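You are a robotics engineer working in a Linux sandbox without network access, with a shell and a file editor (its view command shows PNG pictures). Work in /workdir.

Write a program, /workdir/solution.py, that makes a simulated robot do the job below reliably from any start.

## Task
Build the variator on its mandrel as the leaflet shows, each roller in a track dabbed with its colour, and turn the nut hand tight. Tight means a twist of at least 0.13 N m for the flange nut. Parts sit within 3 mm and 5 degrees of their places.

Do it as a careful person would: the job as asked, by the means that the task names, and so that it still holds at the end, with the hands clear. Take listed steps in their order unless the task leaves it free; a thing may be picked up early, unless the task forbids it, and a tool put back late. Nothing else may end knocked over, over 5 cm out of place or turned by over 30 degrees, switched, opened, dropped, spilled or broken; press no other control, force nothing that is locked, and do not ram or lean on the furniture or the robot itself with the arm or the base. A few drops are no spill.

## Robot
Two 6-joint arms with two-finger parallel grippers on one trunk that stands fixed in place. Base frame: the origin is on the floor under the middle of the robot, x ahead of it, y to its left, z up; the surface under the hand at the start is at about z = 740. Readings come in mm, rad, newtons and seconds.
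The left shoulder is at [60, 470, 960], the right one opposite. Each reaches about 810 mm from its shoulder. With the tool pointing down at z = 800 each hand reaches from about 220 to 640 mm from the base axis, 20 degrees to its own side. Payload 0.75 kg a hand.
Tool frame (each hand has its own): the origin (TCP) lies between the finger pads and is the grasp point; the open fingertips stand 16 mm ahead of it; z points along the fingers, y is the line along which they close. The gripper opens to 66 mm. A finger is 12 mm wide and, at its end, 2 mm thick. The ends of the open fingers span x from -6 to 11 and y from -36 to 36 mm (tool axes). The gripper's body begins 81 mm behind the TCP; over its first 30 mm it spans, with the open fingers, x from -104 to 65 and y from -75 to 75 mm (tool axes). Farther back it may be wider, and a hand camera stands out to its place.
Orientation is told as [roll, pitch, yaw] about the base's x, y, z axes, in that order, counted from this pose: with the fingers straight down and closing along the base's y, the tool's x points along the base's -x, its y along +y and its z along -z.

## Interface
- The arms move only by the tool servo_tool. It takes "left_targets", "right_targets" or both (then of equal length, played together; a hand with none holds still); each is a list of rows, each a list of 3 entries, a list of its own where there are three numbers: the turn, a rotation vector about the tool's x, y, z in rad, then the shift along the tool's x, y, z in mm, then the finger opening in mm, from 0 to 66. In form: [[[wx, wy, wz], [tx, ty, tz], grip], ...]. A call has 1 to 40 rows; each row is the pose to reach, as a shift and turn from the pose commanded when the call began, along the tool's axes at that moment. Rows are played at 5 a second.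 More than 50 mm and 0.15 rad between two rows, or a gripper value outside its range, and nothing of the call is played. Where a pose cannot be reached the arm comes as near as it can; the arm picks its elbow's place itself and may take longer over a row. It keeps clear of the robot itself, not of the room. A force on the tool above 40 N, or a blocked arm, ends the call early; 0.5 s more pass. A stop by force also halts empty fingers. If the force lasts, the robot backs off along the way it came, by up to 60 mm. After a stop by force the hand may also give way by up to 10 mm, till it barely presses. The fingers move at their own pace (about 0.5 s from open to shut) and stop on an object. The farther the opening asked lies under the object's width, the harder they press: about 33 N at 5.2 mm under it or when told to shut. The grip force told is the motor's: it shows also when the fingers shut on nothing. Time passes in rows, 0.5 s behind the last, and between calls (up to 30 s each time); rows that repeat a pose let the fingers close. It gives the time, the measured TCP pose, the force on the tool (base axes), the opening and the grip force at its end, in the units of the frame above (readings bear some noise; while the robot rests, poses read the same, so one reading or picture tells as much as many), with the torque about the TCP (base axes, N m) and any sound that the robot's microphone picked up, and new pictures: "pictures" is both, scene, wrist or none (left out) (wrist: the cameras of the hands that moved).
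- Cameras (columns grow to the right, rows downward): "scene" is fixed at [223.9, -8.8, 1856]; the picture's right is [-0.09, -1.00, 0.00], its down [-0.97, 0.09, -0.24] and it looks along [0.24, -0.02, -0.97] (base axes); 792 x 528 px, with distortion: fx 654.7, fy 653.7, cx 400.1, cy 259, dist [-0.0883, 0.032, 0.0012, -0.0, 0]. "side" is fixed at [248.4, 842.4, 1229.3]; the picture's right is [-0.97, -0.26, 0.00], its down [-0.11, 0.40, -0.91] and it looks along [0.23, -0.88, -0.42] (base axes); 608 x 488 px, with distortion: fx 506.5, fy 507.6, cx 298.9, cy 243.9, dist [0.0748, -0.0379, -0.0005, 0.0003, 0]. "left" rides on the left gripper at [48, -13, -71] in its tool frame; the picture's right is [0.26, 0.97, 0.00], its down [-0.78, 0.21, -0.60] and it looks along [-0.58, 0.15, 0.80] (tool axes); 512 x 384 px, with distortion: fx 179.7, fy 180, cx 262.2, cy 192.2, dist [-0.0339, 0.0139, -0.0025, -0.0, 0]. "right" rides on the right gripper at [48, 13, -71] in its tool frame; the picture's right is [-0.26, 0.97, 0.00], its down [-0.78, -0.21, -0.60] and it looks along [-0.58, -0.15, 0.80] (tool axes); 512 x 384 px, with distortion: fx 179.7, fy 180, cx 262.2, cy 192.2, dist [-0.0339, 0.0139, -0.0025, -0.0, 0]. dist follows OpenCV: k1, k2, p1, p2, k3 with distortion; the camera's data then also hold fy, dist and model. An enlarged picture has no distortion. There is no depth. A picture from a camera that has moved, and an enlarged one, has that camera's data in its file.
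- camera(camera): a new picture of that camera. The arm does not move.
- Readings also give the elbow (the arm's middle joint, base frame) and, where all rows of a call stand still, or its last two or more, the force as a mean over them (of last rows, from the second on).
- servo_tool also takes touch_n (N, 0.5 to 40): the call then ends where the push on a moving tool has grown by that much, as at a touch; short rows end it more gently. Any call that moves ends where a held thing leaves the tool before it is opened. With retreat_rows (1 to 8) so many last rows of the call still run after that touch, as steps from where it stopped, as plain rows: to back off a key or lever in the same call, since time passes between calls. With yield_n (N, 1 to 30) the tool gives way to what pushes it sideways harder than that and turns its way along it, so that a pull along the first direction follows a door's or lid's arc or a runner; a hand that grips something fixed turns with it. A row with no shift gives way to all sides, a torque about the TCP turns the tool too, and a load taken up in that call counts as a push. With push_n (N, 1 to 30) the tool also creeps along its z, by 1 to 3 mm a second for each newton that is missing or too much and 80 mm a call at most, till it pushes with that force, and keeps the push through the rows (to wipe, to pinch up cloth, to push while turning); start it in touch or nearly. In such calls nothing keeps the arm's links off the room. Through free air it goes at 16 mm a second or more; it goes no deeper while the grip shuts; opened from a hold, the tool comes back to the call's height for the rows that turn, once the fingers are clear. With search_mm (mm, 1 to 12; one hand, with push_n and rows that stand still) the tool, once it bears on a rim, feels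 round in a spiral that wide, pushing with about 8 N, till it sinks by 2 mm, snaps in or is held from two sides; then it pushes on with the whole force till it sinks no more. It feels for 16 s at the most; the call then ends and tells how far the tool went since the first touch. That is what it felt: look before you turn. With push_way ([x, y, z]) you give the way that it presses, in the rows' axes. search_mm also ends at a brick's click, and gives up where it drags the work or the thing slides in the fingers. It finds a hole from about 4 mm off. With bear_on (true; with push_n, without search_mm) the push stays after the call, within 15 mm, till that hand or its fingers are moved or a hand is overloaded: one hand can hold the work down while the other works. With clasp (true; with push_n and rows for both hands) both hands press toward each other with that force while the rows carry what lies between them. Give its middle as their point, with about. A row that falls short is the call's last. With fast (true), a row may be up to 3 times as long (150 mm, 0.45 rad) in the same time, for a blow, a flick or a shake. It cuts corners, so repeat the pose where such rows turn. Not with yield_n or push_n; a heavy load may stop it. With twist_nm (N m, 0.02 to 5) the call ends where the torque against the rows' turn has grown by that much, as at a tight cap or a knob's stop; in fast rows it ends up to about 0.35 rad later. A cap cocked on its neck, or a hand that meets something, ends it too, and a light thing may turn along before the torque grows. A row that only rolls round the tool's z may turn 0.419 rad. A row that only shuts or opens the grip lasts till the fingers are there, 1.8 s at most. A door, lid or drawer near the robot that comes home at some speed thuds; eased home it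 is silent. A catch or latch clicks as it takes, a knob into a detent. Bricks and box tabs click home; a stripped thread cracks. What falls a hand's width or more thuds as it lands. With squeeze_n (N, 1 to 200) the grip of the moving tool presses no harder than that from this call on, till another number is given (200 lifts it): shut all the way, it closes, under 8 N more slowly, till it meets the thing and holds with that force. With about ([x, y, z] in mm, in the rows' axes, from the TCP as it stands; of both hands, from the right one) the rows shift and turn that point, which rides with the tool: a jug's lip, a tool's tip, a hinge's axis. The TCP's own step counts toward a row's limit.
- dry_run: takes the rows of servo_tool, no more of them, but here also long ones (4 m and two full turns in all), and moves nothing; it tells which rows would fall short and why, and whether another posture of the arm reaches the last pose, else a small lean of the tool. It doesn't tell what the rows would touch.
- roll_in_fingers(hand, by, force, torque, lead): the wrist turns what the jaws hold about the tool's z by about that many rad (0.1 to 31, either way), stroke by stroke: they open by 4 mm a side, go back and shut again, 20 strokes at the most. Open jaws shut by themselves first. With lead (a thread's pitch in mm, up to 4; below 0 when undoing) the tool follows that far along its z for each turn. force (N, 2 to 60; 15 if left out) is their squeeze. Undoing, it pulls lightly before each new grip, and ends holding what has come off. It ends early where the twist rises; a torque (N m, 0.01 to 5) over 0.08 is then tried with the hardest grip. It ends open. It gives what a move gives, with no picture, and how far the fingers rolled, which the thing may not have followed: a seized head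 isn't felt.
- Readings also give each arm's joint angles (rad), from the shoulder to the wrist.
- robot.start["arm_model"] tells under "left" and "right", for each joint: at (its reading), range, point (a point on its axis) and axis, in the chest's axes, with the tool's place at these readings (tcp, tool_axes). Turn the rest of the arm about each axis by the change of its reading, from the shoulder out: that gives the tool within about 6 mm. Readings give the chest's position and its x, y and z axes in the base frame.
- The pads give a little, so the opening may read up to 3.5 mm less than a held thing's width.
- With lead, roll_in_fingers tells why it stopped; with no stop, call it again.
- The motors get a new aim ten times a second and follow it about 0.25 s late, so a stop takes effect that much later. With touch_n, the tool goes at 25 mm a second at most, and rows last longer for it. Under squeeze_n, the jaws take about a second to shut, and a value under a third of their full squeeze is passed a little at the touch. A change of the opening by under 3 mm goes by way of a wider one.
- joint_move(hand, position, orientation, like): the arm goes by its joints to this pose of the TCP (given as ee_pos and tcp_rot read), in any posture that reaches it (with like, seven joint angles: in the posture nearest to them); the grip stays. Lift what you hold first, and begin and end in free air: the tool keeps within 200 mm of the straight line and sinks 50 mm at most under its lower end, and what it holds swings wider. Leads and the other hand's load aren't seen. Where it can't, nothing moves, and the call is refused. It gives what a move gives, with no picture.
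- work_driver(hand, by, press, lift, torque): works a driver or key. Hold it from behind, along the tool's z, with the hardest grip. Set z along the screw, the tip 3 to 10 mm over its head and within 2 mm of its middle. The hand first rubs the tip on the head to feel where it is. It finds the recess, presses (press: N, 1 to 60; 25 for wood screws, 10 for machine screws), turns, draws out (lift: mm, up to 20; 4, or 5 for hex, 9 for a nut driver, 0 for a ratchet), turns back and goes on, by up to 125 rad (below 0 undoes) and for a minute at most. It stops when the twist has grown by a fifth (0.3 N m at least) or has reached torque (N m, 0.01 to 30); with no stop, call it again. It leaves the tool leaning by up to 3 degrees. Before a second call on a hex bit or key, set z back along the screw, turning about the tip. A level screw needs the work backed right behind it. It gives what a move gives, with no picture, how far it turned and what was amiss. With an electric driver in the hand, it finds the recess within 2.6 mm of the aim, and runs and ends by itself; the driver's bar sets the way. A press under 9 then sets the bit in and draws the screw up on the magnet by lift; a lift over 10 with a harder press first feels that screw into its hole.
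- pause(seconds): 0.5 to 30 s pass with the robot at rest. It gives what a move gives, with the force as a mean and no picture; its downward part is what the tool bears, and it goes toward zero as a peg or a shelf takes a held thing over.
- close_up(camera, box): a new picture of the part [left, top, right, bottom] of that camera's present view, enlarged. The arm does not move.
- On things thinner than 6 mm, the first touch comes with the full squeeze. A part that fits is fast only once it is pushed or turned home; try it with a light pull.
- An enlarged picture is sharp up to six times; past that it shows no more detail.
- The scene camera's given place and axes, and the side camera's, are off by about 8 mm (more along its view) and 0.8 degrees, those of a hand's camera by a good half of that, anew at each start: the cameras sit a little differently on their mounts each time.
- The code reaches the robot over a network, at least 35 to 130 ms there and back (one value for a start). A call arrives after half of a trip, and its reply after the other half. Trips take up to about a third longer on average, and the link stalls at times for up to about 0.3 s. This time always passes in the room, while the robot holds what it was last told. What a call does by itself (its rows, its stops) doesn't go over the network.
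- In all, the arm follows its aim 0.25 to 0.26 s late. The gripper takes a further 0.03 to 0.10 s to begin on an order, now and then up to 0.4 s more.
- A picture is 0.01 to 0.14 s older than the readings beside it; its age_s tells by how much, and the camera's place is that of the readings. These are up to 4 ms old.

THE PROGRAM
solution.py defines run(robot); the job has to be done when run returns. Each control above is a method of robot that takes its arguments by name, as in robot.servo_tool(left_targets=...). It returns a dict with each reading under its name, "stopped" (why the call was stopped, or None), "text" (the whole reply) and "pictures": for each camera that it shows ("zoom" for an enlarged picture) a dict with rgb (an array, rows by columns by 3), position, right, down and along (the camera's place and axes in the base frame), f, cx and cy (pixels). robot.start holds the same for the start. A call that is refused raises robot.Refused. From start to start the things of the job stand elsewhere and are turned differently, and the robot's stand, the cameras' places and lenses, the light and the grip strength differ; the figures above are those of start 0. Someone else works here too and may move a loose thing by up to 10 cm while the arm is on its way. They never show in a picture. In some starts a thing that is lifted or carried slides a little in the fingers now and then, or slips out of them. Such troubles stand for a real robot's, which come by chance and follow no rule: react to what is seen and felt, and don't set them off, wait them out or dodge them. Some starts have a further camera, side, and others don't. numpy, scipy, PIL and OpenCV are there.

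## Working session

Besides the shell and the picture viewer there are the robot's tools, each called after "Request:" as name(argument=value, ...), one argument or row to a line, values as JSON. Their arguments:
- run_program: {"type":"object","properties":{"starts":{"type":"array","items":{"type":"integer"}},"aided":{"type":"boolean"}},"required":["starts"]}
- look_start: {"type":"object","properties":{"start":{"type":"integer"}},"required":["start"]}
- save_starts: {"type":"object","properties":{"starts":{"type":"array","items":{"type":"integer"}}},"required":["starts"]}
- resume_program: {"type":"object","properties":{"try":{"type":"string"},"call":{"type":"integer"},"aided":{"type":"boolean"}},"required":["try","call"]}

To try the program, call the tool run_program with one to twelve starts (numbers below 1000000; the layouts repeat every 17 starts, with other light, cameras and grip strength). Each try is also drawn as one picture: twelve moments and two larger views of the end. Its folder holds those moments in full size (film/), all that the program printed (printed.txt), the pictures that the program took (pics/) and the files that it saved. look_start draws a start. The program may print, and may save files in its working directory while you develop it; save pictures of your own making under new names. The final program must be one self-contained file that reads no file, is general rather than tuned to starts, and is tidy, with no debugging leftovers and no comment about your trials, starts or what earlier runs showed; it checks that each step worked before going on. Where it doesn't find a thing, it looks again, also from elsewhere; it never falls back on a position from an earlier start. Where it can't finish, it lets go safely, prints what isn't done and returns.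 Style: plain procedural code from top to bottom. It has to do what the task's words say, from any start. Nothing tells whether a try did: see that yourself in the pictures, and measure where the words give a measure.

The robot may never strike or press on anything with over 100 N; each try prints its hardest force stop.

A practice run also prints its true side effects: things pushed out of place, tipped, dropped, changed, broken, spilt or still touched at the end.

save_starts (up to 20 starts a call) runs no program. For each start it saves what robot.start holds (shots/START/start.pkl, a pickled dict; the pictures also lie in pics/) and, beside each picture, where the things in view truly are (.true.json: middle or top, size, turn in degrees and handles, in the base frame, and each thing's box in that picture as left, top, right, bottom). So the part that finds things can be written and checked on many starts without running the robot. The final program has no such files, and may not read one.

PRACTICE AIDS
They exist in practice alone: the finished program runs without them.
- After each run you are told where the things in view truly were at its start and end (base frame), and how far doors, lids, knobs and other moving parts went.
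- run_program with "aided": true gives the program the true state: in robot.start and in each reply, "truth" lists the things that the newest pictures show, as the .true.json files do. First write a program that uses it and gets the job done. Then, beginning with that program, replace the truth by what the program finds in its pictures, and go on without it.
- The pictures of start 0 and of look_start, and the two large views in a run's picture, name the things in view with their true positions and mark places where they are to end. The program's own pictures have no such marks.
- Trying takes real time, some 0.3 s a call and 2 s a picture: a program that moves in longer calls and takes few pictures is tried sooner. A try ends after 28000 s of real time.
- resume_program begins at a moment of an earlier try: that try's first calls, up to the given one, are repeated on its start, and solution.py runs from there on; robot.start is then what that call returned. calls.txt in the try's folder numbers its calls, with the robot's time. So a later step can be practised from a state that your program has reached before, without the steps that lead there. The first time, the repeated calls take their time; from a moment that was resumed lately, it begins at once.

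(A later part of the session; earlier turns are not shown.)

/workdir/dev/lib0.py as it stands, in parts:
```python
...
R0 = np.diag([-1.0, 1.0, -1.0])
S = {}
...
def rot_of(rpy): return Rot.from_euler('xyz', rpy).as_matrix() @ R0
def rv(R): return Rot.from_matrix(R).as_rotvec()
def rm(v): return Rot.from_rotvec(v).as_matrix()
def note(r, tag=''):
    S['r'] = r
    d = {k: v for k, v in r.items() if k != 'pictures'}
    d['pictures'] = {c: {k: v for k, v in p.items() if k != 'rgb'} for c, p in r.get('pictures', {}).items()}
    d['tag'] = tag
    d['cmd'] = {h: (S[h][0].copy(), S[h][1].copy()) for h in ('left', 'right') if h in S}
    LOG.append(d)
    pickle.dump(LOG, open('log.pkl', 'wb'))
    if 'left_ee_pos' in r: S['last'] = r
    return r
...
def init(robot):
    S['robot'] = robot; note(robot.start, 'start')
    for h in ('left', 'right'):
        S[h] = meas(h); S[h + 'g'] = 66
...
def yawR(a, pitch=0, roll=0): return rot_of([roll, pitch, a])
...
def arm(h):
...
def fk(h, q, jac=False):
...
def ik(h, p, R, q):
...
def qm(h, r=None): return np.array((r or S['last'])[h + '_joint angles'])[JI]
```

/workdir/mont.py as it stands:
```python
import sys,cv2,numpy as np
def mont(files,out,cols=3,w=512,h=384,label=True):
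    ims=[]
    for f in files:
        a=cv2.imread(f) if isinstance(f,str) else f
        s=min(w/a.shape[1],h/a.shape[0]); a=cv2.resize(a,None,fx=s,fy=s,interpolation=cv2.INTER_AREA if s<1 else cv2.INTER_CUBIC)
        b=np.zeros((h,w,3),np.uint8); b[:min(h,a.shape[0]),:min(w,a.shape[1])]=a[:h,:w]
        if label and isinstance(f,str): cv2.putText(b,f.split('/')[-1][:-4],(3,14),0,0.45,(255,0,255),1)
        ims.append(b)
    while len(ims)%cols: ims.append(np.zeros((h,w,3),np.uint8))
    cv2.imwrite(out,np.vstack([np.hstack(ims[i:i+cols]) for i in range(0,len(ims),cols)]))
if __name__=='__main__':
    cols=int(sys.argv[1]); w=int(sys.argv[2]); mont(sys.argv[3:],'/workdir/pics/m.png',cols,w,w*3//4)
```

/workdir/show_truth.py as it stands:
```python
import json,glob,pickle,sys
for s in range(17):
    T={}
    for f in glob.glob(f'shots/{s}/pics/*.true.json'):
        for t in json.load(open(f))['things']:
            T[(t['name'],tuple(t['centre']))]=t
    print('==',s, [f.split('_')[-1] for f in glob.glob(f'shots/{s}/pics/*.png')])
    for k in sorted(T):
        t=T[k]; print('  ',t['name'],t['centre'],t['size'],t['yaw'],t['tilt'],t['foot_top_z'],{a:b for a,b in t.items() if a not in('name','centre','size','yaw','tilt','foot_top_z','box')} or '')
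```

```bash
cd /workdir; cat > an1.py <<'E'
import sys; sys.path.insert(0,'dev')
from lib0 import *
import lib0
L=pickle.load(open('runs/004_start15/log.pkl','rb'))
S['model']=L[0]['arm_model']
np.set_printoptions(linewidth=200,suppress=True,precision=1)
rows=[]
for d in L:
    if d['tag'][:2] in('id','pa'):
        h='left' if 'left' in d['tag'] else 'right'
        q=qm(h,d); p,R,J=fk(h,q,True)
        qc=ik(h,*d['cmd'][h],q)
        qp=ik(h,np.array(d[h+'_ee_pos']),rot_of(d[h+'_tcp_rot']),q)
        J=J.copy(); J[:3]/=1000
        tau=J.T@np.r_[d[h+'_ft_force'],d[h+'_wrist_torque']]
        rows.append(np.r_[q,qc,tau,qp,d['tag'][0]=='p'])
rows=np.array(rows); np.save('/tmp/r.npy',rows)
for r in rows[:30]: print((r[:6]-rows[0,:6])*1000,(r[6:12]-r[:6])*1000,r[12:18]*10,r[-1])
print('pose vs joints',(rows[:,18:24]-rows[:,:6]).std(0)*1000)
import importlib.util; print(importlib.util.find_spec('matplotlib'))
for k in range(4):
  r=rows[55*k:55*k+55]
  print('posture',r[0,:6])
  for j in range(6):
    e=(r[:,6+j]-r[:,j])*1000; a=np.polyfit(e,r[:,12+j],1)
    dq=np.diff(r[:,j])*1000
    print(j,'kp',round(a[0]*1000,1),'off',round(a[1],2),'res',round((np.polyval(a,e)-r[:,12+j]).std(),3),'e range',e.min().round(1),e.max().round(1),'up',np.sort(e[1:][dq>2.5]),'down',np.sort(e[1:][dq<-2.5]))
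E
python3 an1.py
```

```text
[0. 0. 0. 0. 0. 0.] [ 0.5  1.  -0.3 -8.2 -4.7 -2.7] [ 2.2 10.9 33.2  0.8 22.   0.5] 0.0
[ 0.  2. -2.  0.  0.  0.] [ 0.5 -1.   1.7 -8.2 -4.7 -2.7] [-1.8  6.8 29.  -1.1 20.5  0.6] 1.0
[  9.  12. -12. -14.   0.   0.] [  4.5  -1.5   4.5  -6.9 -10.8  -2.3] [ 3.7 10.3 36.2  2.  23.5  0.3] 0.0
[  9.  12. -12. -14.  -7.   0.] [-3.8 -3.   1.3 -7.8 -4.6 -3.4] [ 1.1  2.6 14.2  0.7 10.5  0.9] 0.0
[  9.  12. -14. -14. -10.   0.] [-2.7  0.4  3.6 -1.  -3.4 -2.1] [ 0.8  4.7 17.2  0.  12.6 -0. ] 0.0
[  9.  12. -14. -14. -10.   0.] [-0.6 -0.4  2.2 -3.1 -3.8 -1.6] [-4.7 10.6 19.7 -2.2 10.4  0.3] 0.0
[-21.  12. -14.   5.  -7.   2.] [-1.7 -7.7 -1.6 -5.1  0.7  6.9] [ 1.9 12.  19.  -0.6  9.  -1. ] 0.0
[-21.  12. -14.   5.  -7.   4.] [-1.4 -8.4  2.1 -1.4 -2.7  8.2] [ 1.1 10.6 18.  -0.7  9.6 -1. ] 0.0
[-12.  12. -14.   7.  11.  23.] [ 5.4 -0.8  5.7 -7.8 -5.5  7.2] [-2.9  5.9 22.5 -1.9 14.3 -1.4] 0.0
[ -9.  14. -14.   5.  11.  23.] [  8.4   0.2   7.4 -10.2  -6.3   5.7] [-3.1 -6.6  6.8 -0.9  8.5  0.2] 0.0
[ -9.  14. -14.   5.  11.  23.] [  3.4   0.5   9.5  -7.7 -11.9  -0.1] [-3.1 -3.1 14.7 -0.4 13.8  0.5] 0.0
[ -9.  16. -14.   5.   9.  23.] [ 2.6 -6.4 15.  -9.8 -9.1 -3.6] [ -4.5  -6.8 -10.   -0.6  -4.2   1. ] 0.0
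[ -9.  16. -14.   5.   9.  23.] [ 2.6 -6.4 15.  -9.8 -9.1 -3.6] [ 0.8 -7.3 -6.5  0.9 -1.2  0.6] 1.0
[ 38.  44.   7. -60.   4.  27.] [  3.8   4.4  12.7 -11.3  -2.8  10.6] [  2.  -11.1 -10.1  -0.   -3.3  -1.2] 0.0
[ 40.  46.  12. -65.   0.  34.] [ 0.6 -4.1 10.9 -3.9 -1.2  2.3] [  3.  -13.1 -22.8   0.2 -11.3  -0.9] 0.0
[ 40.  53.  14. -67.  -5.  30.] [-2.9  4.9  8.3 -2.2 -0.2 -8.6] [ -6.3 -15.7 -11.8  -2.2  -1.1   1.5] 0.0
[ 37.  53.  14. -56.  -3.  25.] [-7.5  1.1  7.6 -3.3 -4.2 -1.1] [-0.6 -3.8  6.8 -0.5  6.4 -0.1] 0.0
[ 28.  53.  14. -51.  -3.  25.] [-2.5  2.1  3.5 -6.1 -2.8  0.3] [ 1.6 -6.9  3.5  0.5  6.5  0.3] 0.0
[ 26.  53.  14. -49.  -3.  25.] [-2.6 -5.  -2.5 -7.5 -1.   0.4] [ 2.4  5.3 14.   0.7  8.8  0. ] 0.0
[ 19.  33.  23. -81. -21.  34.] [ -2.8 -21.9  13.3  -9.1  -4.3   7.1] [  7.4  -4.2 -35.3   1.7 -25.6  -1. ] 0.0
[ 14.  33.  23. -79. -19.  34.] [ -6.2 -21.7   7.7  -2.6  -4.3   3.2] [ 0.9 13.2  6.9 -0.6 -1.7 -1.3] 0.0
[ 14.  25.  30. -63. -12.  42.] [ -0.  -22.3  11.6  -4.   -0.9   2.8] [  2.4  -8.9 -40.2  -0.7 -28.3  -0.6] 0.0
[ 14.  25.  30. -60. -12.  39.] [  1.  -19.9   7.5  -5.5  -0.3  -1.4] [  1.1  -0.2 -27.3   0.2 -20.7   1.3] 0.0
[ 14.  25.  32. -60. -12.  39.] [  1.  -19.9   5.5  -5.5  -0.3  -1.4] [  0.9   3.1 -22.5   0.1 -18.6   1. ] 1.0
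[ 14.  25.  32. -60. -15.  39.] [ -6.2 -19.2  -0.8  -3.9  -0.5  -4.5] [ -0.5   1.4 -14.    0.6 -10.9   1.5] 0.0
[ 12.  23.  32. -51. -17.  34.] [ -3.9 -13.7  -4.1  -4.2   6.9   0.2] [ 2.1 11.1  2.9  1.3 -3.1  1. ] 0.0
[-70.  39.  32. -28.   4.  34.] [ 6.3  6.4  3.  -9.8 -2.3  7.9] [-1.7 -8.   3.8 -1.8  6.9 -0.9] 0.0
[-65.  40.  32. -30.   4.  34.] [ 8.7 -0.1 -6.4 -5.2 -5.1  6.5] [ 1.1 14.3 30.6  0.5 16.6 -1. ] 0.0
[-61.  40.  25. -32.  -1.  28.] [  7.4  -3.1 -10.7  -5.7  -0.5  -6.7] [ 0.1 11.3 19.9  1.5 10.2  1.3] 0.0
[-56.  40.  18. -32.  -3.  16.] [ 8.7 -7.  -8.9 -9.9  2.9  1.9] [-1.9 10.1  8.3 -0.4  2.5  0.9] 0.0
pose vs joints [0.7 0.8 1.  1.  1.1 1.1]
None
posture [0.6 0.5 1.3 0.  1.3 0.6]
0 kp -30.9 off 0.02 res 0.305 e range -7.5 8.7 up [2.7 3.6 3.8 4.5 5.1 5.4 6.8 7.3 7.4 8.4 8.7 8.7] down [-7.5 -6.2 -5.1 -4.4 -2.8 -2.5 -1.7  6.3]
1 kp -40.6 off -0.07 res 0.91 e range -26.2 7.1 up [-1.5  0.2  4.4  4.9  6.4  7.1] down [-26.2 -22.6 -22.3 -21.9 -18. ]
2 kp -158.6 off 0.45 res 1.674 e range -11.6 15.0 up [10.9 11.6 12.7 13.3] down [-11.6 -10.7  -8.9  -5.4  -4.2  -1.4   4.5]
3 kp -14.5 off -0.09 res 0.139 e range -14.2 -1.0 up [-9.8 -6.1 -5.9 -5.8 -5.6 -5.5 -5.1 -5.1 -4.4 -4.2 -4.  -3.6 -3.3 -3.  -1. ] down [-14.2 -11.3  -9.1  -7.4  -6.9  -6.6  -6.5  -5.9  -5.9  -4.6  -3.9  -3.9]
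4 kp -153.7 off -0.48 res 1.174 e range -11.9 6.9 up [-6.1 -5.5 -5.2 -5.  -4.5 -3.5 -2.3 -1.6 -1.3 -0.9 -0.8  0.5  0.7  5.3] down [-10.6  -8.2  -4.6  -4.3  -3.4  -2.8  -2.5  -1.2  -1.1  -0.5  -0.5  -0.2   1.3   1.7]
5 kp -13.3 off 0.02 res 0.055 e range -10.6 10.8 up [ 2.3  2.8  5.9  7.1  7.2 10.6] down [-10.6  -8.6  -6.7  -5.9  -3.3  -1.4  -1.2  -1.1  -0.6   0.2   0.9   1.9]
posture [ 0.6  0.7  1.1 -0.   0.9  0.1]
0 kp -51.5 off 0.03 res 0.325 e range -6.2 6.8 up [2.1 4.2 5.  5.6 6.8] down [1.9]
1 kp -40.1 off 0.12 res 1.077 e range -34.6 1.3 up [-2.9 -2.4  0.6  1.3] down [-34.6 -31.6 -28.9 -28.4]
2 kp -260.6 off 1.85 res 1.449 e range -7.6 20.4 up [ 6.   8.4  8.9 10.4 10.9 11.  13.5 18.8 20.4] down [-6.4 -3.4 -3.4 -3.1  0.9  1.1  1.5  5.1  6.5  7.2]
3 kp -10.9 off -0.04 res 0.111 e range -11.9 1.2 up [-10.6  -9.   -7.9  -7.5  -5.9  -4.3  -1.4] down [-11.9 -10.5  -8.   -7.4  -7.3  -5.9  -5.7  -5.5  -5.4  -5.1  -4.8  -4.7  -3.9  -3.2  -3.1  -2.9  -1.9   0.4   1.2]
4 kp -47.8 off -0.39 res 1.586 e range -17.2 -0.2 up [-14.8 -14.7 -12.7 -12.5 -12.3  -9.1  -8.1  -8.1  -8.   -7.3  -7.2  -7.2  -6.8  -5.5] down [-17.2 -13.5 -12.7 -11.4  -9.2  -8.2  -7.8  -6.9  -4.2  -4.1  -2.4  -1.4]
5 kp -11.6 off 0.01 res 0.071 e range -8.5 6.5 up [-1.7 -1.4  0.7  0.9  4.   4.6  6.2  6.5] down [-6.5 -5.7 -4.7 -4.1 -3.9 -2.8 -2.5 -2.1  0.2  1.4  1.4]
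posture [ 0.3 -0.1  2.3  0.   0.9  0.7]
0 kp -40.6 off -0.09 res 0.178 e range -10.1 6.0 up [-1.5 -1.4 -0.3 -0.1  0.7  1.2  2.   2.7  3.1  3.4  4.   4.4  4.7] down [-8.7 -7.  -5.9 -5.5]
1 kp -39.5 off 0.12 res 0.657 e range -13.2 9.6 up [2.2 3.4 3.6 3.7 5.9 6.5 7.8 9.6] down [-13.2  -8.9  -8.6  -3.2  -1.9]
2 kp -208.0 off -0.66 res 1.191 e range -16.9 9.1 up [-4.5 -3.3  3.8  4.5  5.   5.   5.6  6.6  7.5  8.7  9.1] down [-16.9 -15.5 -11.1 -10.9 -10.7 -10.7 -10.1  -9.9  -9.9  -6.3]
3 kp -7.5 off -0.17 res 0.164 e range -24.9 -9.5 up [-19.8 -18.4 -18.2 -18.1 -17.4 -16.8 -16.4 -13.9 -13.5 -13.2 -11.4 -10.8] down [-21.  -20.8 -18.5 -17.6 -17.  -16.8 -16.7 -16.6 -16.6 -16.2 -16.  -16.  -15.5 -15.4 -14.8 -12.8]
4 kp -102.8 off 0.25 res 0.831 e range -4.1 12.4 up [-4.1 -1.6 -0.2  0.9  2.3  3.2  3.8  5.7  6.1  6.7  7.9 10.6] down [-3.6 -1.1 -0.9  1.   2.6  2.7  3.3  3.4  3.6  5.8  8.1 12.4]
5 kp -10.6 off 0.07 res 0.067 e range -2.3 22.0 up [ 7.7  8.   9.4  9.5 10.5 14.2 14.6 22. ] down [ 3.   3.6  3.8  3.9  6.   6.4  8.4  8.6 10.1]
posture [0.7 0.4 1.7 0.  1.1 0.4]
0 kp -49.7 off -0.04 res 0.258 e range -7.1 11.1 up [4.4 5.3 5.6 5.7 6.4 6.8 7.  7.  7.3 8.5] down [-6.1 -5.7 -5.7 -3.9 -3.9 -3.4 -3.4 -2.3 -1.2]
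1 kp -71.7 off -0.25 res 0.677 e range -19.4 9.4 up [1.5 2.5 4.4 4.7 9.3] down [-16.4 -16.4]
2 kp -166.5 off 0.3 res 1.16 e range -8.1 14.7 up [ 0.7  1.9  3.1  4.   4.3  5.9  7.3  9.2 10.2 11.1 12.  12.9 14.7] down [-7.6 -6.5 -6.  -2.9 -1.7  0.4]
3 kp -19.8 off -0.18 res 0.168 e range -13.3 0.2 up [-8.2 -8.1 -7.7 -6.8 -6.5 -6.1 -4.8 -4.5 -4.4 -2.8 -2.7 -2.7 -2.7 -2.3 -0.2 -0.2  0.2] down [-13.3  -8.7  -8.6  -8.3  -8.2  -8.2  -8.1  -7.3  -7.1  -6.4  -6.2  -6.   -5.4  -4.1]
4 kp -67.3 off -0.43 res 0.902 e range -8.5 8.1 up [-8.5 -7.  -5.9 -5.3 -4.  -4.  -1.8 -1.7 -1.3 -0.   0.3  1.6  2.6] down [-8.4 -7.1 -6.1 -5.2 -5.  -3.2 -1.4 -0.   0.4  0.7  1.1  2.9  3.1  3.1  3.2]
5 kp -9.8 off 0.03 res 0.06 e range -8.5 18.0 up [-0.3  1.8  2.1  3.6  3.9  4.7  4.7  5.   6.3  7.7  7.8  9.3  9.8 10.3 12.5 12.5 14.5 18. ] down [-4.  -0.   0.3  0.5  0.7  1.9  3.4  6.   7.2]
```

```bash
cd /workdir; cat > an2.py <<'E'
import sys; sys.path.insert(0,'dev')
from lib0 import *
np.set_printoptions(linewidth=200,suppress=True,precision=3)
for s in (0,3,9):
  S.clear(); S['model']=pickle.load(open(f'shots/{s}/start.pkl','rb'))['arm_model']
  for h in ('left','right'):
    a=arm(h); q=np.zeros(6); R = np.eye(3); t = np.zeros(3)
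    o=[]
    for j in range(6):
        o.append(f"{(R @ a['pt'][j] + t).round(1)} {(R @ a['ax'][j]).round(3)}")
        Q = rm(a['ax'][j] * (q[j] - a['at'][j]))
        t = t + R @ (a['pt'][j] - Q @ a['pt'][j]); R = R @ Q
    print(h,o,fk(h,q)[0],fk(h,q)[1].round(3).tolist())
E
python3 an2.py; head -30 runs/004_start15/calls.txt | tail -12
```

```text
left ['[ 60.  470.  911.9] [ 0.  0. -1.]', '[ 60. 470. 960.] [-0.  1.  0.]', '[ 119.6  470.  1260. ] [-0.  1.  0.]', '[ 119.6  470.  1460. ] [ 0.  0. -1.]', '[ 119.6  470.  1560. ] [-0.  1. -0.]', '[ 119.6  470.  1664.7] [-0. -0. -1.]'] [ 119.556  470.023 1759.768] [[1.0, 0.001, -0.001], [-0.001, 1.0, 0.0], [0.001, -0.0, 1.0]]
right ['[  60. -470.  912.] [0. 0. 1.]', '[  60. -470.  960.] [0. 1. 0.]', '[ 119.5 -470.  1260.1] [ 0.  1. -0.]', '[ 119.5 -470.  1460. ] [-0.  0.  1.]', '[ 119.5 -470.  1560.1] [-0.  1. -0.]', '[ 119.5 -470.  1665. ] [-0.  0.  1.]'] [ 119.432 -469.944 1759.868] [[1.0, -0.001, -0.001], [0.001, 1.0, 0.0], [0.001, -0.0, 1.0]]
left ['[ 60. 470. 912.] [ 0.  0. -1.]', '[ 60. 470. 960.] [-0.  1.  0.]', '[ 119.5  470.1 1260. ] [-0.  1. -0.]', '[ 119.5  470.  1460. ] [ 0. -0. -1.]', '[ 119.5  470.  1559.9] [-0.  1. -0.]', '[ 119.4  470.  1664.7] [ 0.  0. -1.]'] [ 119.344  469.997 1759.67 ] [[1.0, 0.001, -0.001], [-0.001, 1.0, -0.0], [0.001, 0.0, 1.0]]
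right ['[  60.  -470.   911.9] [0. 0. 1.]', '[  60. -470.  960.] [0. 1. 0.]', '[ 119.5 -470.  1260. ] [0. 1. 0.]', '[ 119.5 -470.  1460. ] [0. 0. 1.]', '[ 119.5 -470.  1560. ] [-0.  1.  0.]', '[ 119.5 -470.  1664.7] [0. 0. 1.]'] [ 119.484 -470.011 1759.655] [[1.0, -0.001, -0.001], [0.001, 1.0, 0.0], [0.001, -0.0, 1.0]]
left ['[ 60. 470. 912.] [ 0.  0. -1.]', '[ 60. 470. 960.] [-0.  1.  0.]', '[ 119.6  470.  1260. ] [-0.  1.  0.]', '[ 119.6  470.  1460. ] [-0.  0. -1.]', '[ 119.6  470.  1560. ] [-0.  1.  0.]', '[ 119.6  470.  1664.8] [-0.  0. -1.]'] [ 119.556  470.01  1759.737] [[1.0, 0.001, -0.001], [-0.001, 1.0, 0.0], [0.001, -0.0, 1.0]]
right ['[  60.  -470.   911.9] [0. 0. 1.]', '[  60. -470.  960.] [-0.  1.  0.]', '[ 119.6 -470.  1260. ] [-0.  1.  0.]', '[ 119.5 -470.  1460. ] [ 0. -0.  1.]', '[ 119.5 -470.  1560. ] [-0.  1.  0.]', '[ 119.6 -470.  1664.8] [ 0. -0.  1.]'] [ 119.544 -470.028 1759.759] [[1.0, -0.001, -0.001], [0.001, 1.0, -0.0], [0.001, 0.0, 1.0]]
19 22.5 s servo_tool
20 23.3 s servo_tool
21 24.7 s servo_tool
22 25.6 s servo_tool
23 26.5 s servo_tool
24 27.5 s servo_tool
25 30.0 s pause
26 30.8 s servo_tool
27 32.1 s servo_tool
28 33.1 s servo_tool
29 33.9 s servo_tool
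30 34.8 s servo_tool
```

Request:
save_starts(
  starts=[17,18,26,28,34],
)

```text
shots/17: start.pkl, pics/000_scene.true.json, pics/000_right.true.json, pics/000_left.true.json, pics/000_side.true.json
shots/18: start.pkl, pics/000_scene.true.json, pics/000_right.true.json, pics/000_left.true.json, pics/000_side.true.json
shots/26: start.pkl, pics/000_scene.true.json, pics/000_right.true.json, pics/000_left.true.json, pics/000_side.true.json
shots/28: start.pkl, pics/000_scene.true.json, pics/000_right.true.json, pics/000_left.true.json, pics/000_side.true.json
shots/34: start.pkl, pics/000_scene.true.json, pics/000_right.true.json, pics/000_left.true.json, pics/000_side.true.json
```

```bash
cd /workdir; sed -i 's/for s in range(17)/for s in map(int,sys.argv[1:])/' show_truth.py; python3 show_truth.py 17 18 26 28 34 | grep -E "==|slider|boss|ramp|face|mandrel|nut|washer" | sed 's/\.0//g' | sed -E 's/\[[0-9]+, [0-9]+, [0-9]+\] (-?[0-9]+ [0-9]+ \[)/\1/'; python3 -c "
import pickle
for s in (0,17,34,1,18,9,26):
    d=pickle.load(open(f'shots/{s}/start.pkl','rb'))
    print(s,d['left_ee_pos'],{k:(v['position'].round().tolist(),round(v['f'],1),v['cx']) for k,v in d['pictures'].items()})
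"
```

```text
== 17 ['scene.png', 'left.png', 'right.png', 'side.png']
   nylon slider [311, -89, 747] 126 0 [740, 755] 
   nylon slider [563, -363, 747] -116 180 [740, 755] 
   nylon slider [600, -388, 747] 100 0 [740, 755] 
   pulley boss [537, 346, 772] 48 0 [749, 795] 
   ramp plate [366, -383, 754] 72 6 [739, 769] 
   sliding pulley face [593, 228, 771] -95 0 [749, 794] 
   variator mandrel [533, 18, 809] -151 0 [740, 877] 
== 18 ['scene.png', 'left.png', 'right.png', 'side.png']
   nylon slider [386, -93, 746] -172 90 [740, 753] 
   nylon slider [397, -133, 746] 34 90 [740, 753] 
   nylon slider [727, -201, 747] 53 0 [740, 755] 
   pulley boss [527, 197, 763] -114 0 [740, 786] 
   ramp plate [641, -33, 758] 38 10 [736, 779] 
   sliding pulley face [480, 68, 762] 163 0 [740, 785] 
   variator mandrel [652, 136, 809] 91 0 [740, 877] 
== 26 ['scene.png', 'left.png', 'right.png', 'side.png']
   nylon slider [424, 81, 747] 64 0 [740, 755] 
   nylon slider [492, -298, 747] 116 0 [740, 755] 
   nylon slider [538, -263, 747] -154 0 [740, 755] 
   pulley boss [397, 506, 752] -172 90 [739, 765] 
   ramp plate [593, -36, 758] -164 0 [749, 767] 
   sliding pulley face [429, 188, 762] 174 0 [740, 785] 
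   variator mandrel [632, 138, 809] -57 0 [740, 877] 
== 28 ['scene.png', 'left.png', 'right.png', 'side.png']
   nylon slider [342, -99, 747] 114 0 [740, 755] 
   nylon slider [434, -66, 746] -104 90 [740, 753] 
   nylon slider [616, -62, 749] -45 90 [740, 758] 
   pulley boss [340, 331, 763] 107 0 [740, 786] 
   ramp plate [691, -292, 754] -115 5 [738, 769] 
   sliding pulley face [615, 313, 771] 6 0 [749, 794] 
   variator mandrel [466, 61, 809] -17 0 [740, 877] 
== 34 ['scene.png', 'left.png', 'right.png', 'side.png']
   nylon slider [311, -89, 747] 126 0 [740, 755] 
   nylon slider [563, -363, 747] -116 180 [740, 755] 
   nylon slider [600, -388, 747] 100 0 [740, 755] 
   pulley boss [537, 346, 772] 48 0 [749, 795] 
   ramp plate [366, -383, 754] 72 6 [739, 769] 
   sliding pulley face [593, 228, 771] -95 0 [749, 794] 
   variator mandrel [533, 18, 809] -151 0 [740, 877] 
0 [285.0, 49.8, 1086.3] {'scene': ([224.0, -9.0, 1856.0], 654.7, 400.1), 'right': ([235.0, -200.0, 1203.0], 179.7, 262.2), 'left': ([238.0, 36.0, 1158.0], 179.7, 262.2), 'side': ([248.0, 842.0, 1229.0], 506.5, 298.9)}
17 [346.3, 68.5, 1016.9] {'scene': ([990.0, 322.0, 1642.0], 587.8, 400.1), 'right': ([310.0, -201.0, 1090.0], 179.7, 262.2), 'left': ([299.0, 55.0, 1088.0], 179.7, 262.2), 'side': ([346.0, 863.0, 1221.0], 504.3, 298.9)}
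34 [286.5, 40.0, 1043.2] {'scene': ([240.0, 624.0, 1589.0], 477.4, 400.1), 'right': ([285.0, -241.0, 1153.0], 179.7, 262.2), 'left': ([239.0, 26.0, 1114.0], 179.7, 262.2), 'side': ([13.0, 1161.0, 1157.0], 649.9, 298.9)}
1 [270.1, 105.3, 1067.1] {'scene': ([358.0, -474.0, 1613.0], 573.1, 400.1), 'right': ([260.0, -162.0, 1145.0], 179.7, 262.2), 'left': ([223.0, 91.0, 1138.0], 179.7, 262.2), 'side': ([78.0, 881.0, 1222.0], 544.8, 298.9)}
18 [330.3, 125.5, 1018.6] {'scene': ([324.0, -382.0, 1680.0], 597.3, 400.1), 'right': ([266.0, -150.0, 1171.0], 179.7, 262.2), 'left': ([283.0, 112.0, 1090.0], 179.7, 262.2), 'side': ([90.0, 855.0, 1301.0], 532.4, 298.9)}
9 [265.4, 116.9, 1087.5] {'scene': ([237.0, 165.0, 1825.0], 654.7, 400.1), 'right': ([271.0, -139.0, 1131.0], 179.7, 262.2), 'left': ([218.0, 103.0, 1159.0], 179.7, 262.2), 'side': ([-134.0, -492.0, 1202.0], 577.6, 298.9)}
26 [374.4, 185.8, 1018.9] {'scene': ([1000.0, -323.0, 1578.0], 581.5, 400.1), 'right': ([275.0, -130.0, 1111.0], 179.7, 262.2), 'left': ([327.0, 173.0, 1091.0], 179.7, 262.2), 'side': ([53.0, 866.0, 1198.0], 498.5, 298.9)}
```

```bash
cd /workdir
cat > dev/e3.py <<'E'
def run(robot):
    init(robot)
    P = dict(left=[([463, 200, 930], yawR(0)), ([600, 100, 930], yawR(-0.6, -0.5))], right=[([400, -200, 870], yawR(0.3)), ([300, -400, 870], yawR(0.3))])
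    for k in range(2):
        q = {}
        for h in P:
            p, R = P[h][k]
            q[h] = ik(h, np.array(p, float), R, qm(h))
            rpy = Rot.from_matrix(R @ R0).as_euler('xyz').tolist()
            r = note(robot.joint_move(hand=h, position=p, orientation=rpy, like=np.insert(q[h], 2, 0).tolist()), 'jm')
            S[h] = (np.array(p, float), R)
            print(r['time_s'], r[h + '_ee_pos'], r[h + '_tcp_rot'], r['text'][-200:])
        for d in [1] * 12 + [-1] * 22 + [1] * 20:
            kw = {}
            for h in P:
                q[h] = q[h] + d * np.array([1.5, 2.5, 2, 1.5, 1.5, 1.5]) * 1e-3
                p, R = fk(h, q[h]); p0, Rc = S[h]
                kw[h + '_targets'] = [[rv(Rc.T @ R).tolist(), (Rc.T @ (p - p0)).tolist(), 66]]
                S[h] = (p, R)
            note(robot.servo_tool(**kw), 'ramp%d' % k)
E
sed -i "s/^    pickle.dump(LOG, open('log.pkl', 'wb'))/    pickle.dump(d, open('log.pkl', 'ab'))/" dev/lib0.py
cat >> dev/lib0.py <<'E'
def load_log(d):
    f = open(d + '/log.pkl', 'rb'); L = []
    while True:
        try: L.append(pickle.load(f))
        except EOFError: return L
E
cat dev/lib0.py dev/e3.py > solution.py
```

```text
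(no output)
```

Request:
run_program(
  starts=[15,1,2,3],
  aided=true,
)

```text
start 15: the program ran to its end; ended at 90 s after 112 calls; force stops 0; side effects: none; picture: runs/006_start15/film.png
truly, at the start (base frame, mm): variator mandrel middle [463.0, 112.0, 809.0], turned -90.0 degrees; copper shim middle [367.0, 480.0, 758.0], turned -94.0 degrees; pulley boss middle [308.0, 34.0, 763.0], turned -38.0 degrees; red restrictor ring middle [357.0, 341.0, 759.0], turned -94.0 degrees; sliding pulley face middle [514.0, 310.0, 771.0], turned -5.0 degrees; yellow roller middle [362.0, -94.0, 758.0], turned 180.0 degrees; blue roller middle [407.0, -94.0, 758.0], turned 180.0 degrees; yellow roller middle [362.0, -142.0, 758.0], turned 180.0 degrees; blue roller middle [407.0, -142.0, 758.0], turned 180.0 degrees; yellow roller middle [362.0, -190.0, 758.0], turned 180.0 degrees; blue roller middle [407.0, -190.0, 758.0], turned 180.0 degrees; ramp plate middle [389.0, -338.0, 749.0], turned 144.0 degrees; nylon slider middle [332.0, -151.0, 756.0], turned -169.0 degrees; nylon slider middle [288.0, -85.0, 747.0], turned -79.0 degrees; nylon slider middle [414.0, 11.0, 747.0], turned 60.0 degrees; starter gear middle [512.0, -232.0, 758.0], turned -90.0 degrees
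truly, at the end (base frame, mm): variator mandrel middle [463.0, 112.0, 809.0], turned -90.0 degrees; copper shim middle [367.0, 480.0, 758.0], turned -94.0 degrees; pulley boss middle [308.0, 34.0, 763.0], turned -38.0 degrees; red restrictor ring middle [357.0, 341.0, 759.0], turned -94.0 degrees; sliding pulley face middle [514.0, 310.0, 771.0], turned -5.0 degrees; yellow roller middle [362.0, -94.0, 758.0], turned 180.0 degrees; blue roller middle [407.0, -94.0, 758.0], turned 180.0 degrees; yellow roller middle [362.0, -142.0, 758.0], turned 180.0 degrees; blue roller middle [407.0, -142.0, 758.0], turned 180.0 degrees; yellow roller middle [362.0, -190.0, 758.0], turned 180.0 degrees; blue roller middle [407.0, -190.0, 758.0], turned 180.0 degrees; ramp plate middle [389.0, -338.0, 749.0], turned 144.0 degrees; nylon slider middle [332.0, -151.0, 756.0], turned -169.0 degrees; nylon slider middle [288.0, -85.0, 747.0], turned -79.0 degrees; nylon slider middle [414.0, 11.0, 747.0], turned 60.0 degrees; starter gear middle [512.0, -232.0, 758.0], turned -90.0 degrees
1.2 [458.0, 203.8, 921.6] [0.019, 0.024, 0.004] t_joint angles: [0.901, 0.264, 0.0, 1.363, 0.002, 1.532, 0.895]
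right_elbow: [143.7, -363.9, 1236.2]
chest position: [-0.2, -0.1, 959.9]
chest axes: [[1.0, 0.0, 0.0], [0.0, 1.0, 0.0], [0.0, 0.0, 1.0]]
2.5 [397.7, -199.5, 867.1] [-0.006, 0.008, 0.297] _joint angles: [0.675, 0.405, 0.0, 1.674, -0.002, 1.075, 0.379]
right_elbow: [195.4, -362.7, 1211.8]
chest position: [-0.2, -0.1, 959.9]
chest axes: [[1.0, 0.0, 0.0], [0.0, 1.0, 0.0], [0.0, 0.0, 1.0]]
46.4 [596.4, 104.9, 914.3] [-0.005, -0.463, -0.587] t_joint angles: [0.681, 0.428, 0.0, 1.702, 0.012, 1.082, 0.384]
right_elbow: [199.0, -358.1, 1208.7]
chest position: [-0.2, -0.1, 959.9]
chest axes: [[1.0, 0.0, 0.0], [0.0, 1.0, 0.0], [0.0, 0.0, 1.0]]
48.0 [297.5, -399.0, 865.6] [-0.002, 0.021, 0.304] joint angles: [0.291, -0.105, 0.0, 2.402, -0.002, 0.867, -0.012]
right_elbow: [85.6, -463.9, 1262.9]
chest position: [-0.2, -0.1, 959.9]
chest axes: [[1.0, 0.0, 0.0], [0.0, 1.0, 0.0], [0.0, 0.0, 1.0]]

start 1: the program ran to its end; ended at 89 s after 112 calls; force stops 0; side effects: none; picture: runs/006_start1/film.png
truly, at the start (base frame, mm): variator mandrel middle [652.0, 136.0, 809.0], turned 91.0 degrees; copper shim middle [431.0, 468.0, 758.0], turned -89.0 degrees; pulley boss middle [527.0, 197.0, 763.0], turned -114.0 degrees; red restrictor ring middle [435.0, 328.0, 759.0], turned -89.0 degrees; sliding pulley face middle [480.0, 68.0, 762.0], turned 163.0 degrees; yellow roller middle [448.0, -83.0, 758.0], turned -177.0 degrees; blue roller middle [493.0, -81.0, 758.0], turned -177.0 degrees; yellow roller middle [450.0, -131.0, 758.0], turned -177.0 degrees; blue roller middle [495.0, -129.0, 758.0], turned -177.0 degrees; yellow roller middle [452.0, -179.0, 758.0], turned -177.0 degrees; blue roller middle [497.0, -177.0, 758.0], turned -177.0 degrees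; ramp plate middle [641.0, -33.0, 758.0], turned 38.0 degrees; nylon slider middle [397.0, -133.0, 746.0], turned 34.0 degrees; nylon slider middle [727.0, -201.0, 747.0], turned 53.0 degrees; nylon slider middle [386.0, -93.0, 746.0], turned -172.0 degrees; starter gear middle [603.0, -215.0, 758.0], turned -87.0 degrees
truly, at the end (base frame, mm): variator mandrel middle [652.0, 136.0, 809.0], turned 91.0 degrees; copper shim middle [431.0, 468.0, 758.0], turned -89.0 degrees; pulley boss middle [527.0, 197.0, 763.0], turned -114.0 degrees; red restrictor ring middle [435.0, 328.0, 759.0], turned -89.0 degrees; sliding pulley face middle [480.0, 68.0, 762.0], turned 163.0 degrees; yellow roller middle [448.0, -83.0, 758.0], turned -177.0 degrees; blue roller middle [493.0, -81.0, 758.0], turned -177.0 degrees; yellow roller middle [450.0, -131.0, 758.0], turned -177.0 degrees; blue roller middle [495.0, -129.0, 758.0], turned -177.0 degrees; yellow roller middle [452.0, -179.0, 758.0], turned -177.0 degrees; blue roller middle [497.0, -177.0, 758.0], turned -177.0 degrees; ramp plate middle [641.0, -33.0, 758.0], turned 38.0 degrees; nylon slider middle [397.0, -133.0, 746.0], turned 34.0 degrees; nylon slider middle [727.0, -201.0, 747.0], turned 53.0 degrees; nylon slider middle [386.0, -93.0, 746.0], turned -172.0 degrees; starter gear middle [603.0, -215.0, 758.0], turned -87.0 degrees
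1.3 [462.8, 202.4, 926.0] [0.005, 0.009, 0.005] 
right_joint angles: [0.873, 0.103, 0.0, 1.4, 0.0, 1.662, 0.869]
right_elbow: [117.6, -400.4, 1251.8]
chest position: [-0.2, 0.2, 960.0]
chest axes: [[1.0, 0.0, 0.0], [0.0, 1.0, 0.0], [0.0, 0.0, 1.0]]
2.7 [397.6, -199.4, 867.5] [-0.007, 0.011, 0.297] ht_joint angles: [0.677, 0.405, 0.0, 1.672, -0.002, 1.079, 0.38]
right_elbow: [199.6, -362.9, 1213.1]
chest position: [-0.2, 0.2, 960.0]
chest axes: [[1.0, 0.0, 0.0], [0.0, 1.0, 0.0], [0.0, 0.0, 1.0]]
45.4 [595.6, 103.9, 914.3] [-0.009, -0.464, -0.587] ht_joint angles: [0.684, 0.431, 0.0, 1.702, 0.012, 1.082, 0.382]
right_elbow: [195.9, -356.8, 1206.7]
chest position: [-0.2, 0.2, 960.0]
chest axes: [[1.0, 0.0, 0.0], [0.0, 1.0, 0.0], [0.0, 0.0, 1.0]]
47.0 [298.0, -399.0, 866.0] [0.003, 0.021, 0.3] nt angles: [0.288, -0.105, 0.0, 2.4, 0.003, 0.867, -0.016]
right_elbow: [88.3, -461.1, 1268.2]
chest position: [-0.2, 0.2, 960.0]
chest axes: [[1.0, -0.0001, 0.0], [0.0001, 1.0, 0.0], [0.0, 0.0, 1.0]]

start 2: the program ran to its end; ended at 98 s after 112 calls; force stops 0; side effects: none; picture: runs/006_start2/film.png
truly, at the start (base frame, mm): variator mandrel middle [430.0, 78.0, 809.0], turned -97.0 degrees; copper shim middle [266.0, 398.0, 758.0], turned -89.0 degrees; pulley boss middle [267.0, 125.0, 763.0], turned 73.0 degrees; red restrictor ring middle [269.0, 258.0, 759.0], turned -89.0 degrees; sliding pulley face middle [480.0, 325.0, 771.0], turned 170.0 degrees; yellow roller middle [285.0, -113.0, 758.0], turned -176.0 degrees; blue roller middle [330.0, -109.0, 758.0], turned -176.0 degrees; yellow roller middle [289.0, -161.0, 758.0], turned -176.0 degrees; blue roller middle [334.0, -157.0, 758.0], turned -176.0 degrees; yellow roller middle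 [293.0, -208.0, 758.0], turned -176.0 degrees; blue roller middle [337.0, -205.0, 758.0], turned -176.0 degrees; ramp plate middle [434.0, -129.0, 764.0], turned -86.0 degrees; nylon slider middle [266.0, -337.0, 747.0], turned 61.0 degrees; nylon slider middle [569.0, -120.0, 747.0], turned -69.0 degrees; nylon slider middle [583.0, -271.0, 747.0], turned 87.0 degrees; starter gear middle [445.0, -239.0, 758.0], turned -86.0 degrees
truly, at the end (base frame, mm): variator mandrel middle [430.0, 78.0, 809.0], turned -97.0 degrees; copper shim middle [266.0, 398.0, 758.0], turned -89.0 degrees; pulley boss middle [267.0, 125.0, 763.0], turned 73.0 degrees; red restrictor ring middle [269.0, 258.0, 759.0], turned -89.0 degrees; sliding pulley face middle [480.0, 325.0, 771.0], turned 170.0 degrees; yellow roller middle [285.0, -113.0, 758.0], turned -176.0 degrees; blue roller middle [330.0, -109.0, 758.0], turned -176.0 degrees; yellow roller middle [289.0, -161.0, 758.0], turned -176.0 degrees; blue roller middle [334.0, -157.0, 758.0], turned -176.0 degrees; yellow roller middle [293.0, -208.0, 758.0], turned -176.0 degrees; blue roller middle [337.0, -205.0, 758.0], turned -176.0 degrees; ramp plate middle [434.0, -129.0, 764.0], turned -86.0 degrees; nylon slider middle [266.0, -337.0, 747.0], turned 61.0 degrees; nylon slider middle [569.0, -120.0, 747.0], turned -69.0 degrees; nylon slider middle [583.0, -271.0, 747.0], turned 87.0 degrees; starter gear middle [445.0, -239.0, 758.0], turned -86.0 degrees
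1.2 [463.0, 201.7, 926.1] [0.01, 0.007, 0.009] t_joint angles: [0.527, 0.171, 0.0, 1.415, -0.002, 1.578, 0.522]
right_elbow: [155.5, -418.1, 1244.3]
chest position: [0.0, -0.0, 959.9]
chest axes: [[1.0, 0.0, 0.0], [0.0, 1.0, 0.0], [0.0, 0.0, 1.0]]
2.6 [399.8, -202.4, 867.5] [-0.004, 0.014, 0.288] ght_joint angles: [0.665, 0.405, 0.0, 1.67, 0.003, 1.082, 0.375]
right_elbow: [193.7, -363.2, 1210.9]
chest position: [0.0, -0.0, 959.9]
chest axes: [[1.0, 0.0, 0.0], [0.0, 1.0, 0.0], [0.0, 0.0, 1.0]]
49.9 [596.8, 104.6, 915.3] [-0.004, -0.459, -0.588] ht_joint angles: [0.684, 0.431, 0.0, 1.698, 0.017, 1.091, 0.387]
right_elbow: [200.6, -356.8, 1209.6]
chest position: [0.0, -0.0, 959.9]
chest axes: [[1.0, 0.0, 0.0], [0.0, 1.0, 0.0], [0.0, 0.0, 1.0]]
51.5 [298.3, -398.9, 866.0] [0.001, 0.019, 0.297] nt angles: [0.288, -0.105, 0.0, 2.4, 0.003, 0.867, -0.012]
right_elbow: [86.7, -462.4, 1264.5]
chest position: [0.0, -0.0, 959.9]
chest axes: [[1.0, -0.0001, 0.0], [0.0001, 1.0, 0.0], [0.0, 0.0, 1.0]]

start 3: the program ran to its end; ended at 95 s after 112 calls; force stops 0; side effects: none; picture: runs/006_start3/film.png
truly, at the start (base frame, mm): variator mandrel middle [376.0, 126.0, 809.0], turned -177.0 degrees; copper shim middle [370.0, 460.0, 758.0], turned -98.0 degrees; pulley boss middle [422.0, 319.0, 772.0], turned -45.0 degrees; red restrictor ring middle [351.0, 321.0, 759.0], turned -98.0 degrees; sliding pulley face middle [526.0, 409.0, 771.0], turned 167.0 degrees; yellow roller middle [339.0, -77.0, 758.0], turned 4.0 degrees; blue roller middle [383.0, -74.0, 758.0], turned 4.0 degrees; yellow roller middle [342.0, -125.0, 758.0], turned 4.0 degrees; blue roller middle [387.0, -122.0, 758.0], turned 4.0 degrees; yellow roller middle [345.0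, -173.0, 758.0], turned 4.0 degrees; blue roller middle [390.0, -170.0, 758.0], turned 4.0 degrees; ramp plate middle [612.0, -226.0, 755.0], turned 89.0 degrees; nylon slider middle [267.0, -74.0, 747.0], turned 152.0 degrees; nylon slider middle [459.0, 13.0, 747.0], turned 78.0 degrees; nylon slider middle [442.0, -38.0, 756.0], turned 13.0 degrees; starter gear middle [499.0, -204.0, 758.0], turned -86.0 degrees
truly, at the end (base frame, mm): variator mandrel middle [376.0, 126.0, 809.0], turned -177.0 degrees; copper shim middle [370.0, 460.0, 758.0], turned -98.0 degrees; pulley boss middle [422.0, 319.0, 772.0], turned -45.0 degrees; red restrictor ring middle [351.0, 321.0, 759.0], turned -98.0 degrees; sliding pulley face middle [526.0, 409.0, 771.0], turned 167.0 degrees; yellow roller middle [339.0, -77.0, 758.0], turned 4.0 degrees; blue roller middle [383.0, -74.0, 758.0], turned 4.0 degrees; yellow roller middle [342.0, -125.0, 758.0], turned 4.0 degrees; blue roller middle [387.0, -122.0, 758.0], turned 4.0 degrees; yellow roller middle [345.0, -173.0, 758.0], turned 4.0 degrees; blue roller middle [390.0, -170.0, 758.0], turned 4.0 degrees; ramp plate middle [612.0, -226.0, 755.0], turned 89.0 degrees; nylon slider middle [267.0, -74.0, 747.0], turned 152.0 degrees; nylon slider middle [459.0, 13.0, 747.0], turned 78.0 degrees; nylon slider middle [442.0, -38.0, 756.0], turned 13.0 degrees; starter gear middle [499.0, -204.0, 758.0], turned -86.0 degrees
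1.3 [458.1, 203.3, 921.7] [0.018, 0.023, 0.003] t_joint angles: [0.902, 0.269, 0.0, 1.353, -0.002, 1.539, 0.897]
right_elbow: [144.3, -361.3, 1233.6]
chest position: [-0.1, 0.0, 960.0]
chest axes: [[1.0, 0.0, 0.0], [0.0, 1.0, 0.0], [0.0, 0.0, 1.0]]
2.6 [398.0, -199.7, 867.4] [-0.002, 0.007, 0.3] ht_joint angles: [0.674, 0.401, 0.0, 1.676, 0.002, 1.073, 0.374]
right_elbow: [192.8, -364.6, 1210.0]
chest position: [-0.1, 0.0, 960.0]
chest axes: [[1.0, 0.0, 0.0], [0.0, 1.0, 0.0], [0.0, 0.0, 1.0]]
48.3 [595.2, 102.3, 916.1] [-0.002, -0.468, -0.597] ght_joint angles: [0.682, 0.431, 0.0, 1.698, 0.01, 1.086, 0.386]
right_elbow: [198.3, -356.7, 1211.7]
chest position: [-0.1, 0.0, 960.0]
chest axes: [[1.0, 0.0, 0.0], [0.0, 1.0, 0.0], [0.0, 0.0, 1.0]]
49.9 [298.1, -398.6, 865.9] [0.0, 0.019, 0.298] right_joint angles: [0.291, -0.105, 0.0, 2.4, 0.0, 0.866, -0.007]
right_elbow: [86.6, -461.8, 1263.8]
chest position: [-0.1, 0.0, 960.0]
chest axes: [[1.0, 0.0, 0.0], [0.0, 1.0, 0.0], [0.0, 0.0, 1.0]]
```

```bash
cd /workdir; ls -l --time-style=full-iso runs/*/solution.py runs/*/log.pkl runs/*/film.png| tail -12 | cut -c 24-; d=$(ls -d runs/* | tail -1); tail -12 $d/printed.txt
```

```text
t 1371797 1970-01-01 00:00:00.000000000 +0000 runs/006_start1/film.png
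t  508168 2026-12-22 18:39:08.159520205 +0000 runs/006_start1/log.pkl
t    5017 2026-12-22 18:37:02.319626467 +0000 runs/006_start1/solution.py
t 1365003 1970-01-01 00:00:00.000000000 +0000 runs/006_start15/film.png
t  508289 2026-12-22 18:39:07.092548112 +0000 runs/006_start15/log.pkl
t    5017 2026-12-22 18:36:59.253367724 +0000 runs/006_start15/solution.py
t 1382740 1970-01-01 00:00:00.000000000 +0000 runs/006_start2/film.png
t  508206 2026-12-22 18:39:20.066073361 +0000 runs/006_start2/log.pkl
t    5017 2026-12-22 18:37:02.782335458 +0000 runs/006_start2/solution.py
t 1450559 1970-01-01 00:00:00.000000000 +0000 runs/006_start3/film.png
t  508162 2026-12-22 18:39:14.412713878 +0000 runs/006_start3/log.pkl
t    5017 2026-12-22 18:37:04.363078529 +0000 runs/006_start3/solution.py
2.6 [398.0, -199.7, 867.4] [-0.002, 0.007, 0.3] ht_joint angles: [0.674, 0.401, 0.0, 1.676, 0.002, 1.073, 0.374]
right_elbow: [192.8, -364.6, 1210.0]
chest position: [-0.1, 0.0, 960.0]
chest axes: [[1.0, 0.0, 0.0], [0.0, 1.0, 0.0], [0.0, 0.0, 1.0]]
48.3 [595.2, 102.3, 916.1] [-0.002, -0.468, -0.597] ght_joint angles: [0.682, 0.431, 0.0, 1.698, 0.01, 1.086, 0.386]
right_elbow: [198.3, -356.7, 1211.7]
chest position: [-0.1, 0.0, 960.0]
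chest axes: [[1.0, 0.0, 0.0], [0.0, 1.0, 0.0], [0.0, 0.0, 1.0]]
49.9 [298.1, -398.6, 865.9] [0.0, 0.019, 0.298] right_joint angles: [0.291, -0.105, 0.0, 2.4, 0.0, 0.866, -0.007]
right_elbow: [86.6, -461.8, 1263.8]
chest position: [-0.1, 0.0, 960.0]
chest axes: [[1.0, 0.0, 0.0], [0.0, 1.0, 0.0], [0.0, 0.0, 1.0]]
```

```bash
cd /workdir; cat > plot.py <<'E'
import cv2,numpy as np
def plot(panels,out='/workdir/pics/m.png',cols=3,w=420,h=260):
    C=[(255,0,0),(0,150,0),(0,0,255),(200,0,200),(0,160,200),(150,150,0),(0,0,0),(120,120,120)]
    ims=[]
    for title,series in panels:
        im=np.full((h,w,3),255,np.uint8)
        X=np.concatenate([np.asarray(s[0],float) for s in series]);Y=np.concatenate([np.asarray(s[1],float) for s in series])
        x0,x1,y0,y1=X.min(),X.max()+1e-9,Y.min(),Y.max()+1e-9
        f=lambda x,y:(int(40+(x-x0)/(x1-x0)*(w-50)),int(h-20-(y-y0)/(y1-y0)*(h-40)))
        if y0<0<y1: cv2.line(im,f(x0,0),f(x1,0),(210,210,210))
        for k,s in enumerate(series):
            P=[f(x,y) for x,y in zip(s[0],s[1])]
            for p in P: cv2.circle(im,p,2,C[k%8],-1)
            if len(s)<3: cv2.polylines(im,[np.array(P)],False,C[k%8])
        for t,p in ((title,(50,12)),('%.3g'%y1,(0,24)),('%.3g'%y0,(0,h-20)),('%.3g'%x0,(40,h-5)),('%.3g'%x1,(w-45,h-5))): cv2.putText(im,t,p,0,0.4,(0,0,0))
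        ims.append(im)
    while len(ims)%cols: ims.append(np.full((h,w,3),255,np.uint8))
    cv2.imwrite(out,np.vstack([np.hstack(ims[i:i+cols]) for i in range(0,len(ims),cols)]))
E
cat > an3.py <<'E'
import sys; sys.path.insert(0,'dev')
from lib0 import *
from plot import plot
np.set_printoptions(linewidth=200,suppress=True,precision=1)
def fuse(h,d):
    q0=qm(h,d); q=q0.copy()
    for i in range(3):
        p,R,J=fk(h,q,True)
        W=np.r_[[10]*3,[2000]*3]
        A=np.vstack([J*W[:,None],np.eye(6)*1700]); b=np.r_[np.r_[d[h+'_ee_pos']-p,rv(rot_of(d[h+'_tcp_rot'])@R.T)]*W,(q0-q)*1700]
        q=q+np.linalg.lstsq(A,b,rcond=None)[0]
    return q
D={}
for s in (15,1,2,3):
    L=load_log(f'runs/006_start{s}'); S.clear(); S['model']=L[0]['arm_model']
    for h in('left','right'):
      for k in range(2):
        r=[]
        for d in L:
            if d['tag']=='ramp%d'%k:
                q=fuse(h,d); r.append(np.r_[q,ik(h,*d['cmd'][h],q)])
        D[s,h,k]=np.array(r)*1000
P=[]
for h,k in (('left',0),('left',1),('right',0),('right',1)):
    print(h,k,D[15,h,k][0,:6])
    for j in range(6):
        P.append((f'{h}{k} j{j} qc-qm',[(np.arange(54),D[s,h,k][:,6+j]-D[s,h,k][:,j]) for s in (15,1,2,3)]))
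plot(P,cols=6,w=290,h=220)
E
python3 an3.py
```

```text
left 0 [ 590.2  494.1 1329.2   -1.  1345.   592.7]
left 1 [ 598.4  827.3  829.1   -1.9 1011.     7.4]
right 0 [ 675.9  406.4 1678.7   -1.4 1072.9  378.9]
right 1 [ 290.  -106.7 2406.6   -0.7  863.8  -14.7]
```

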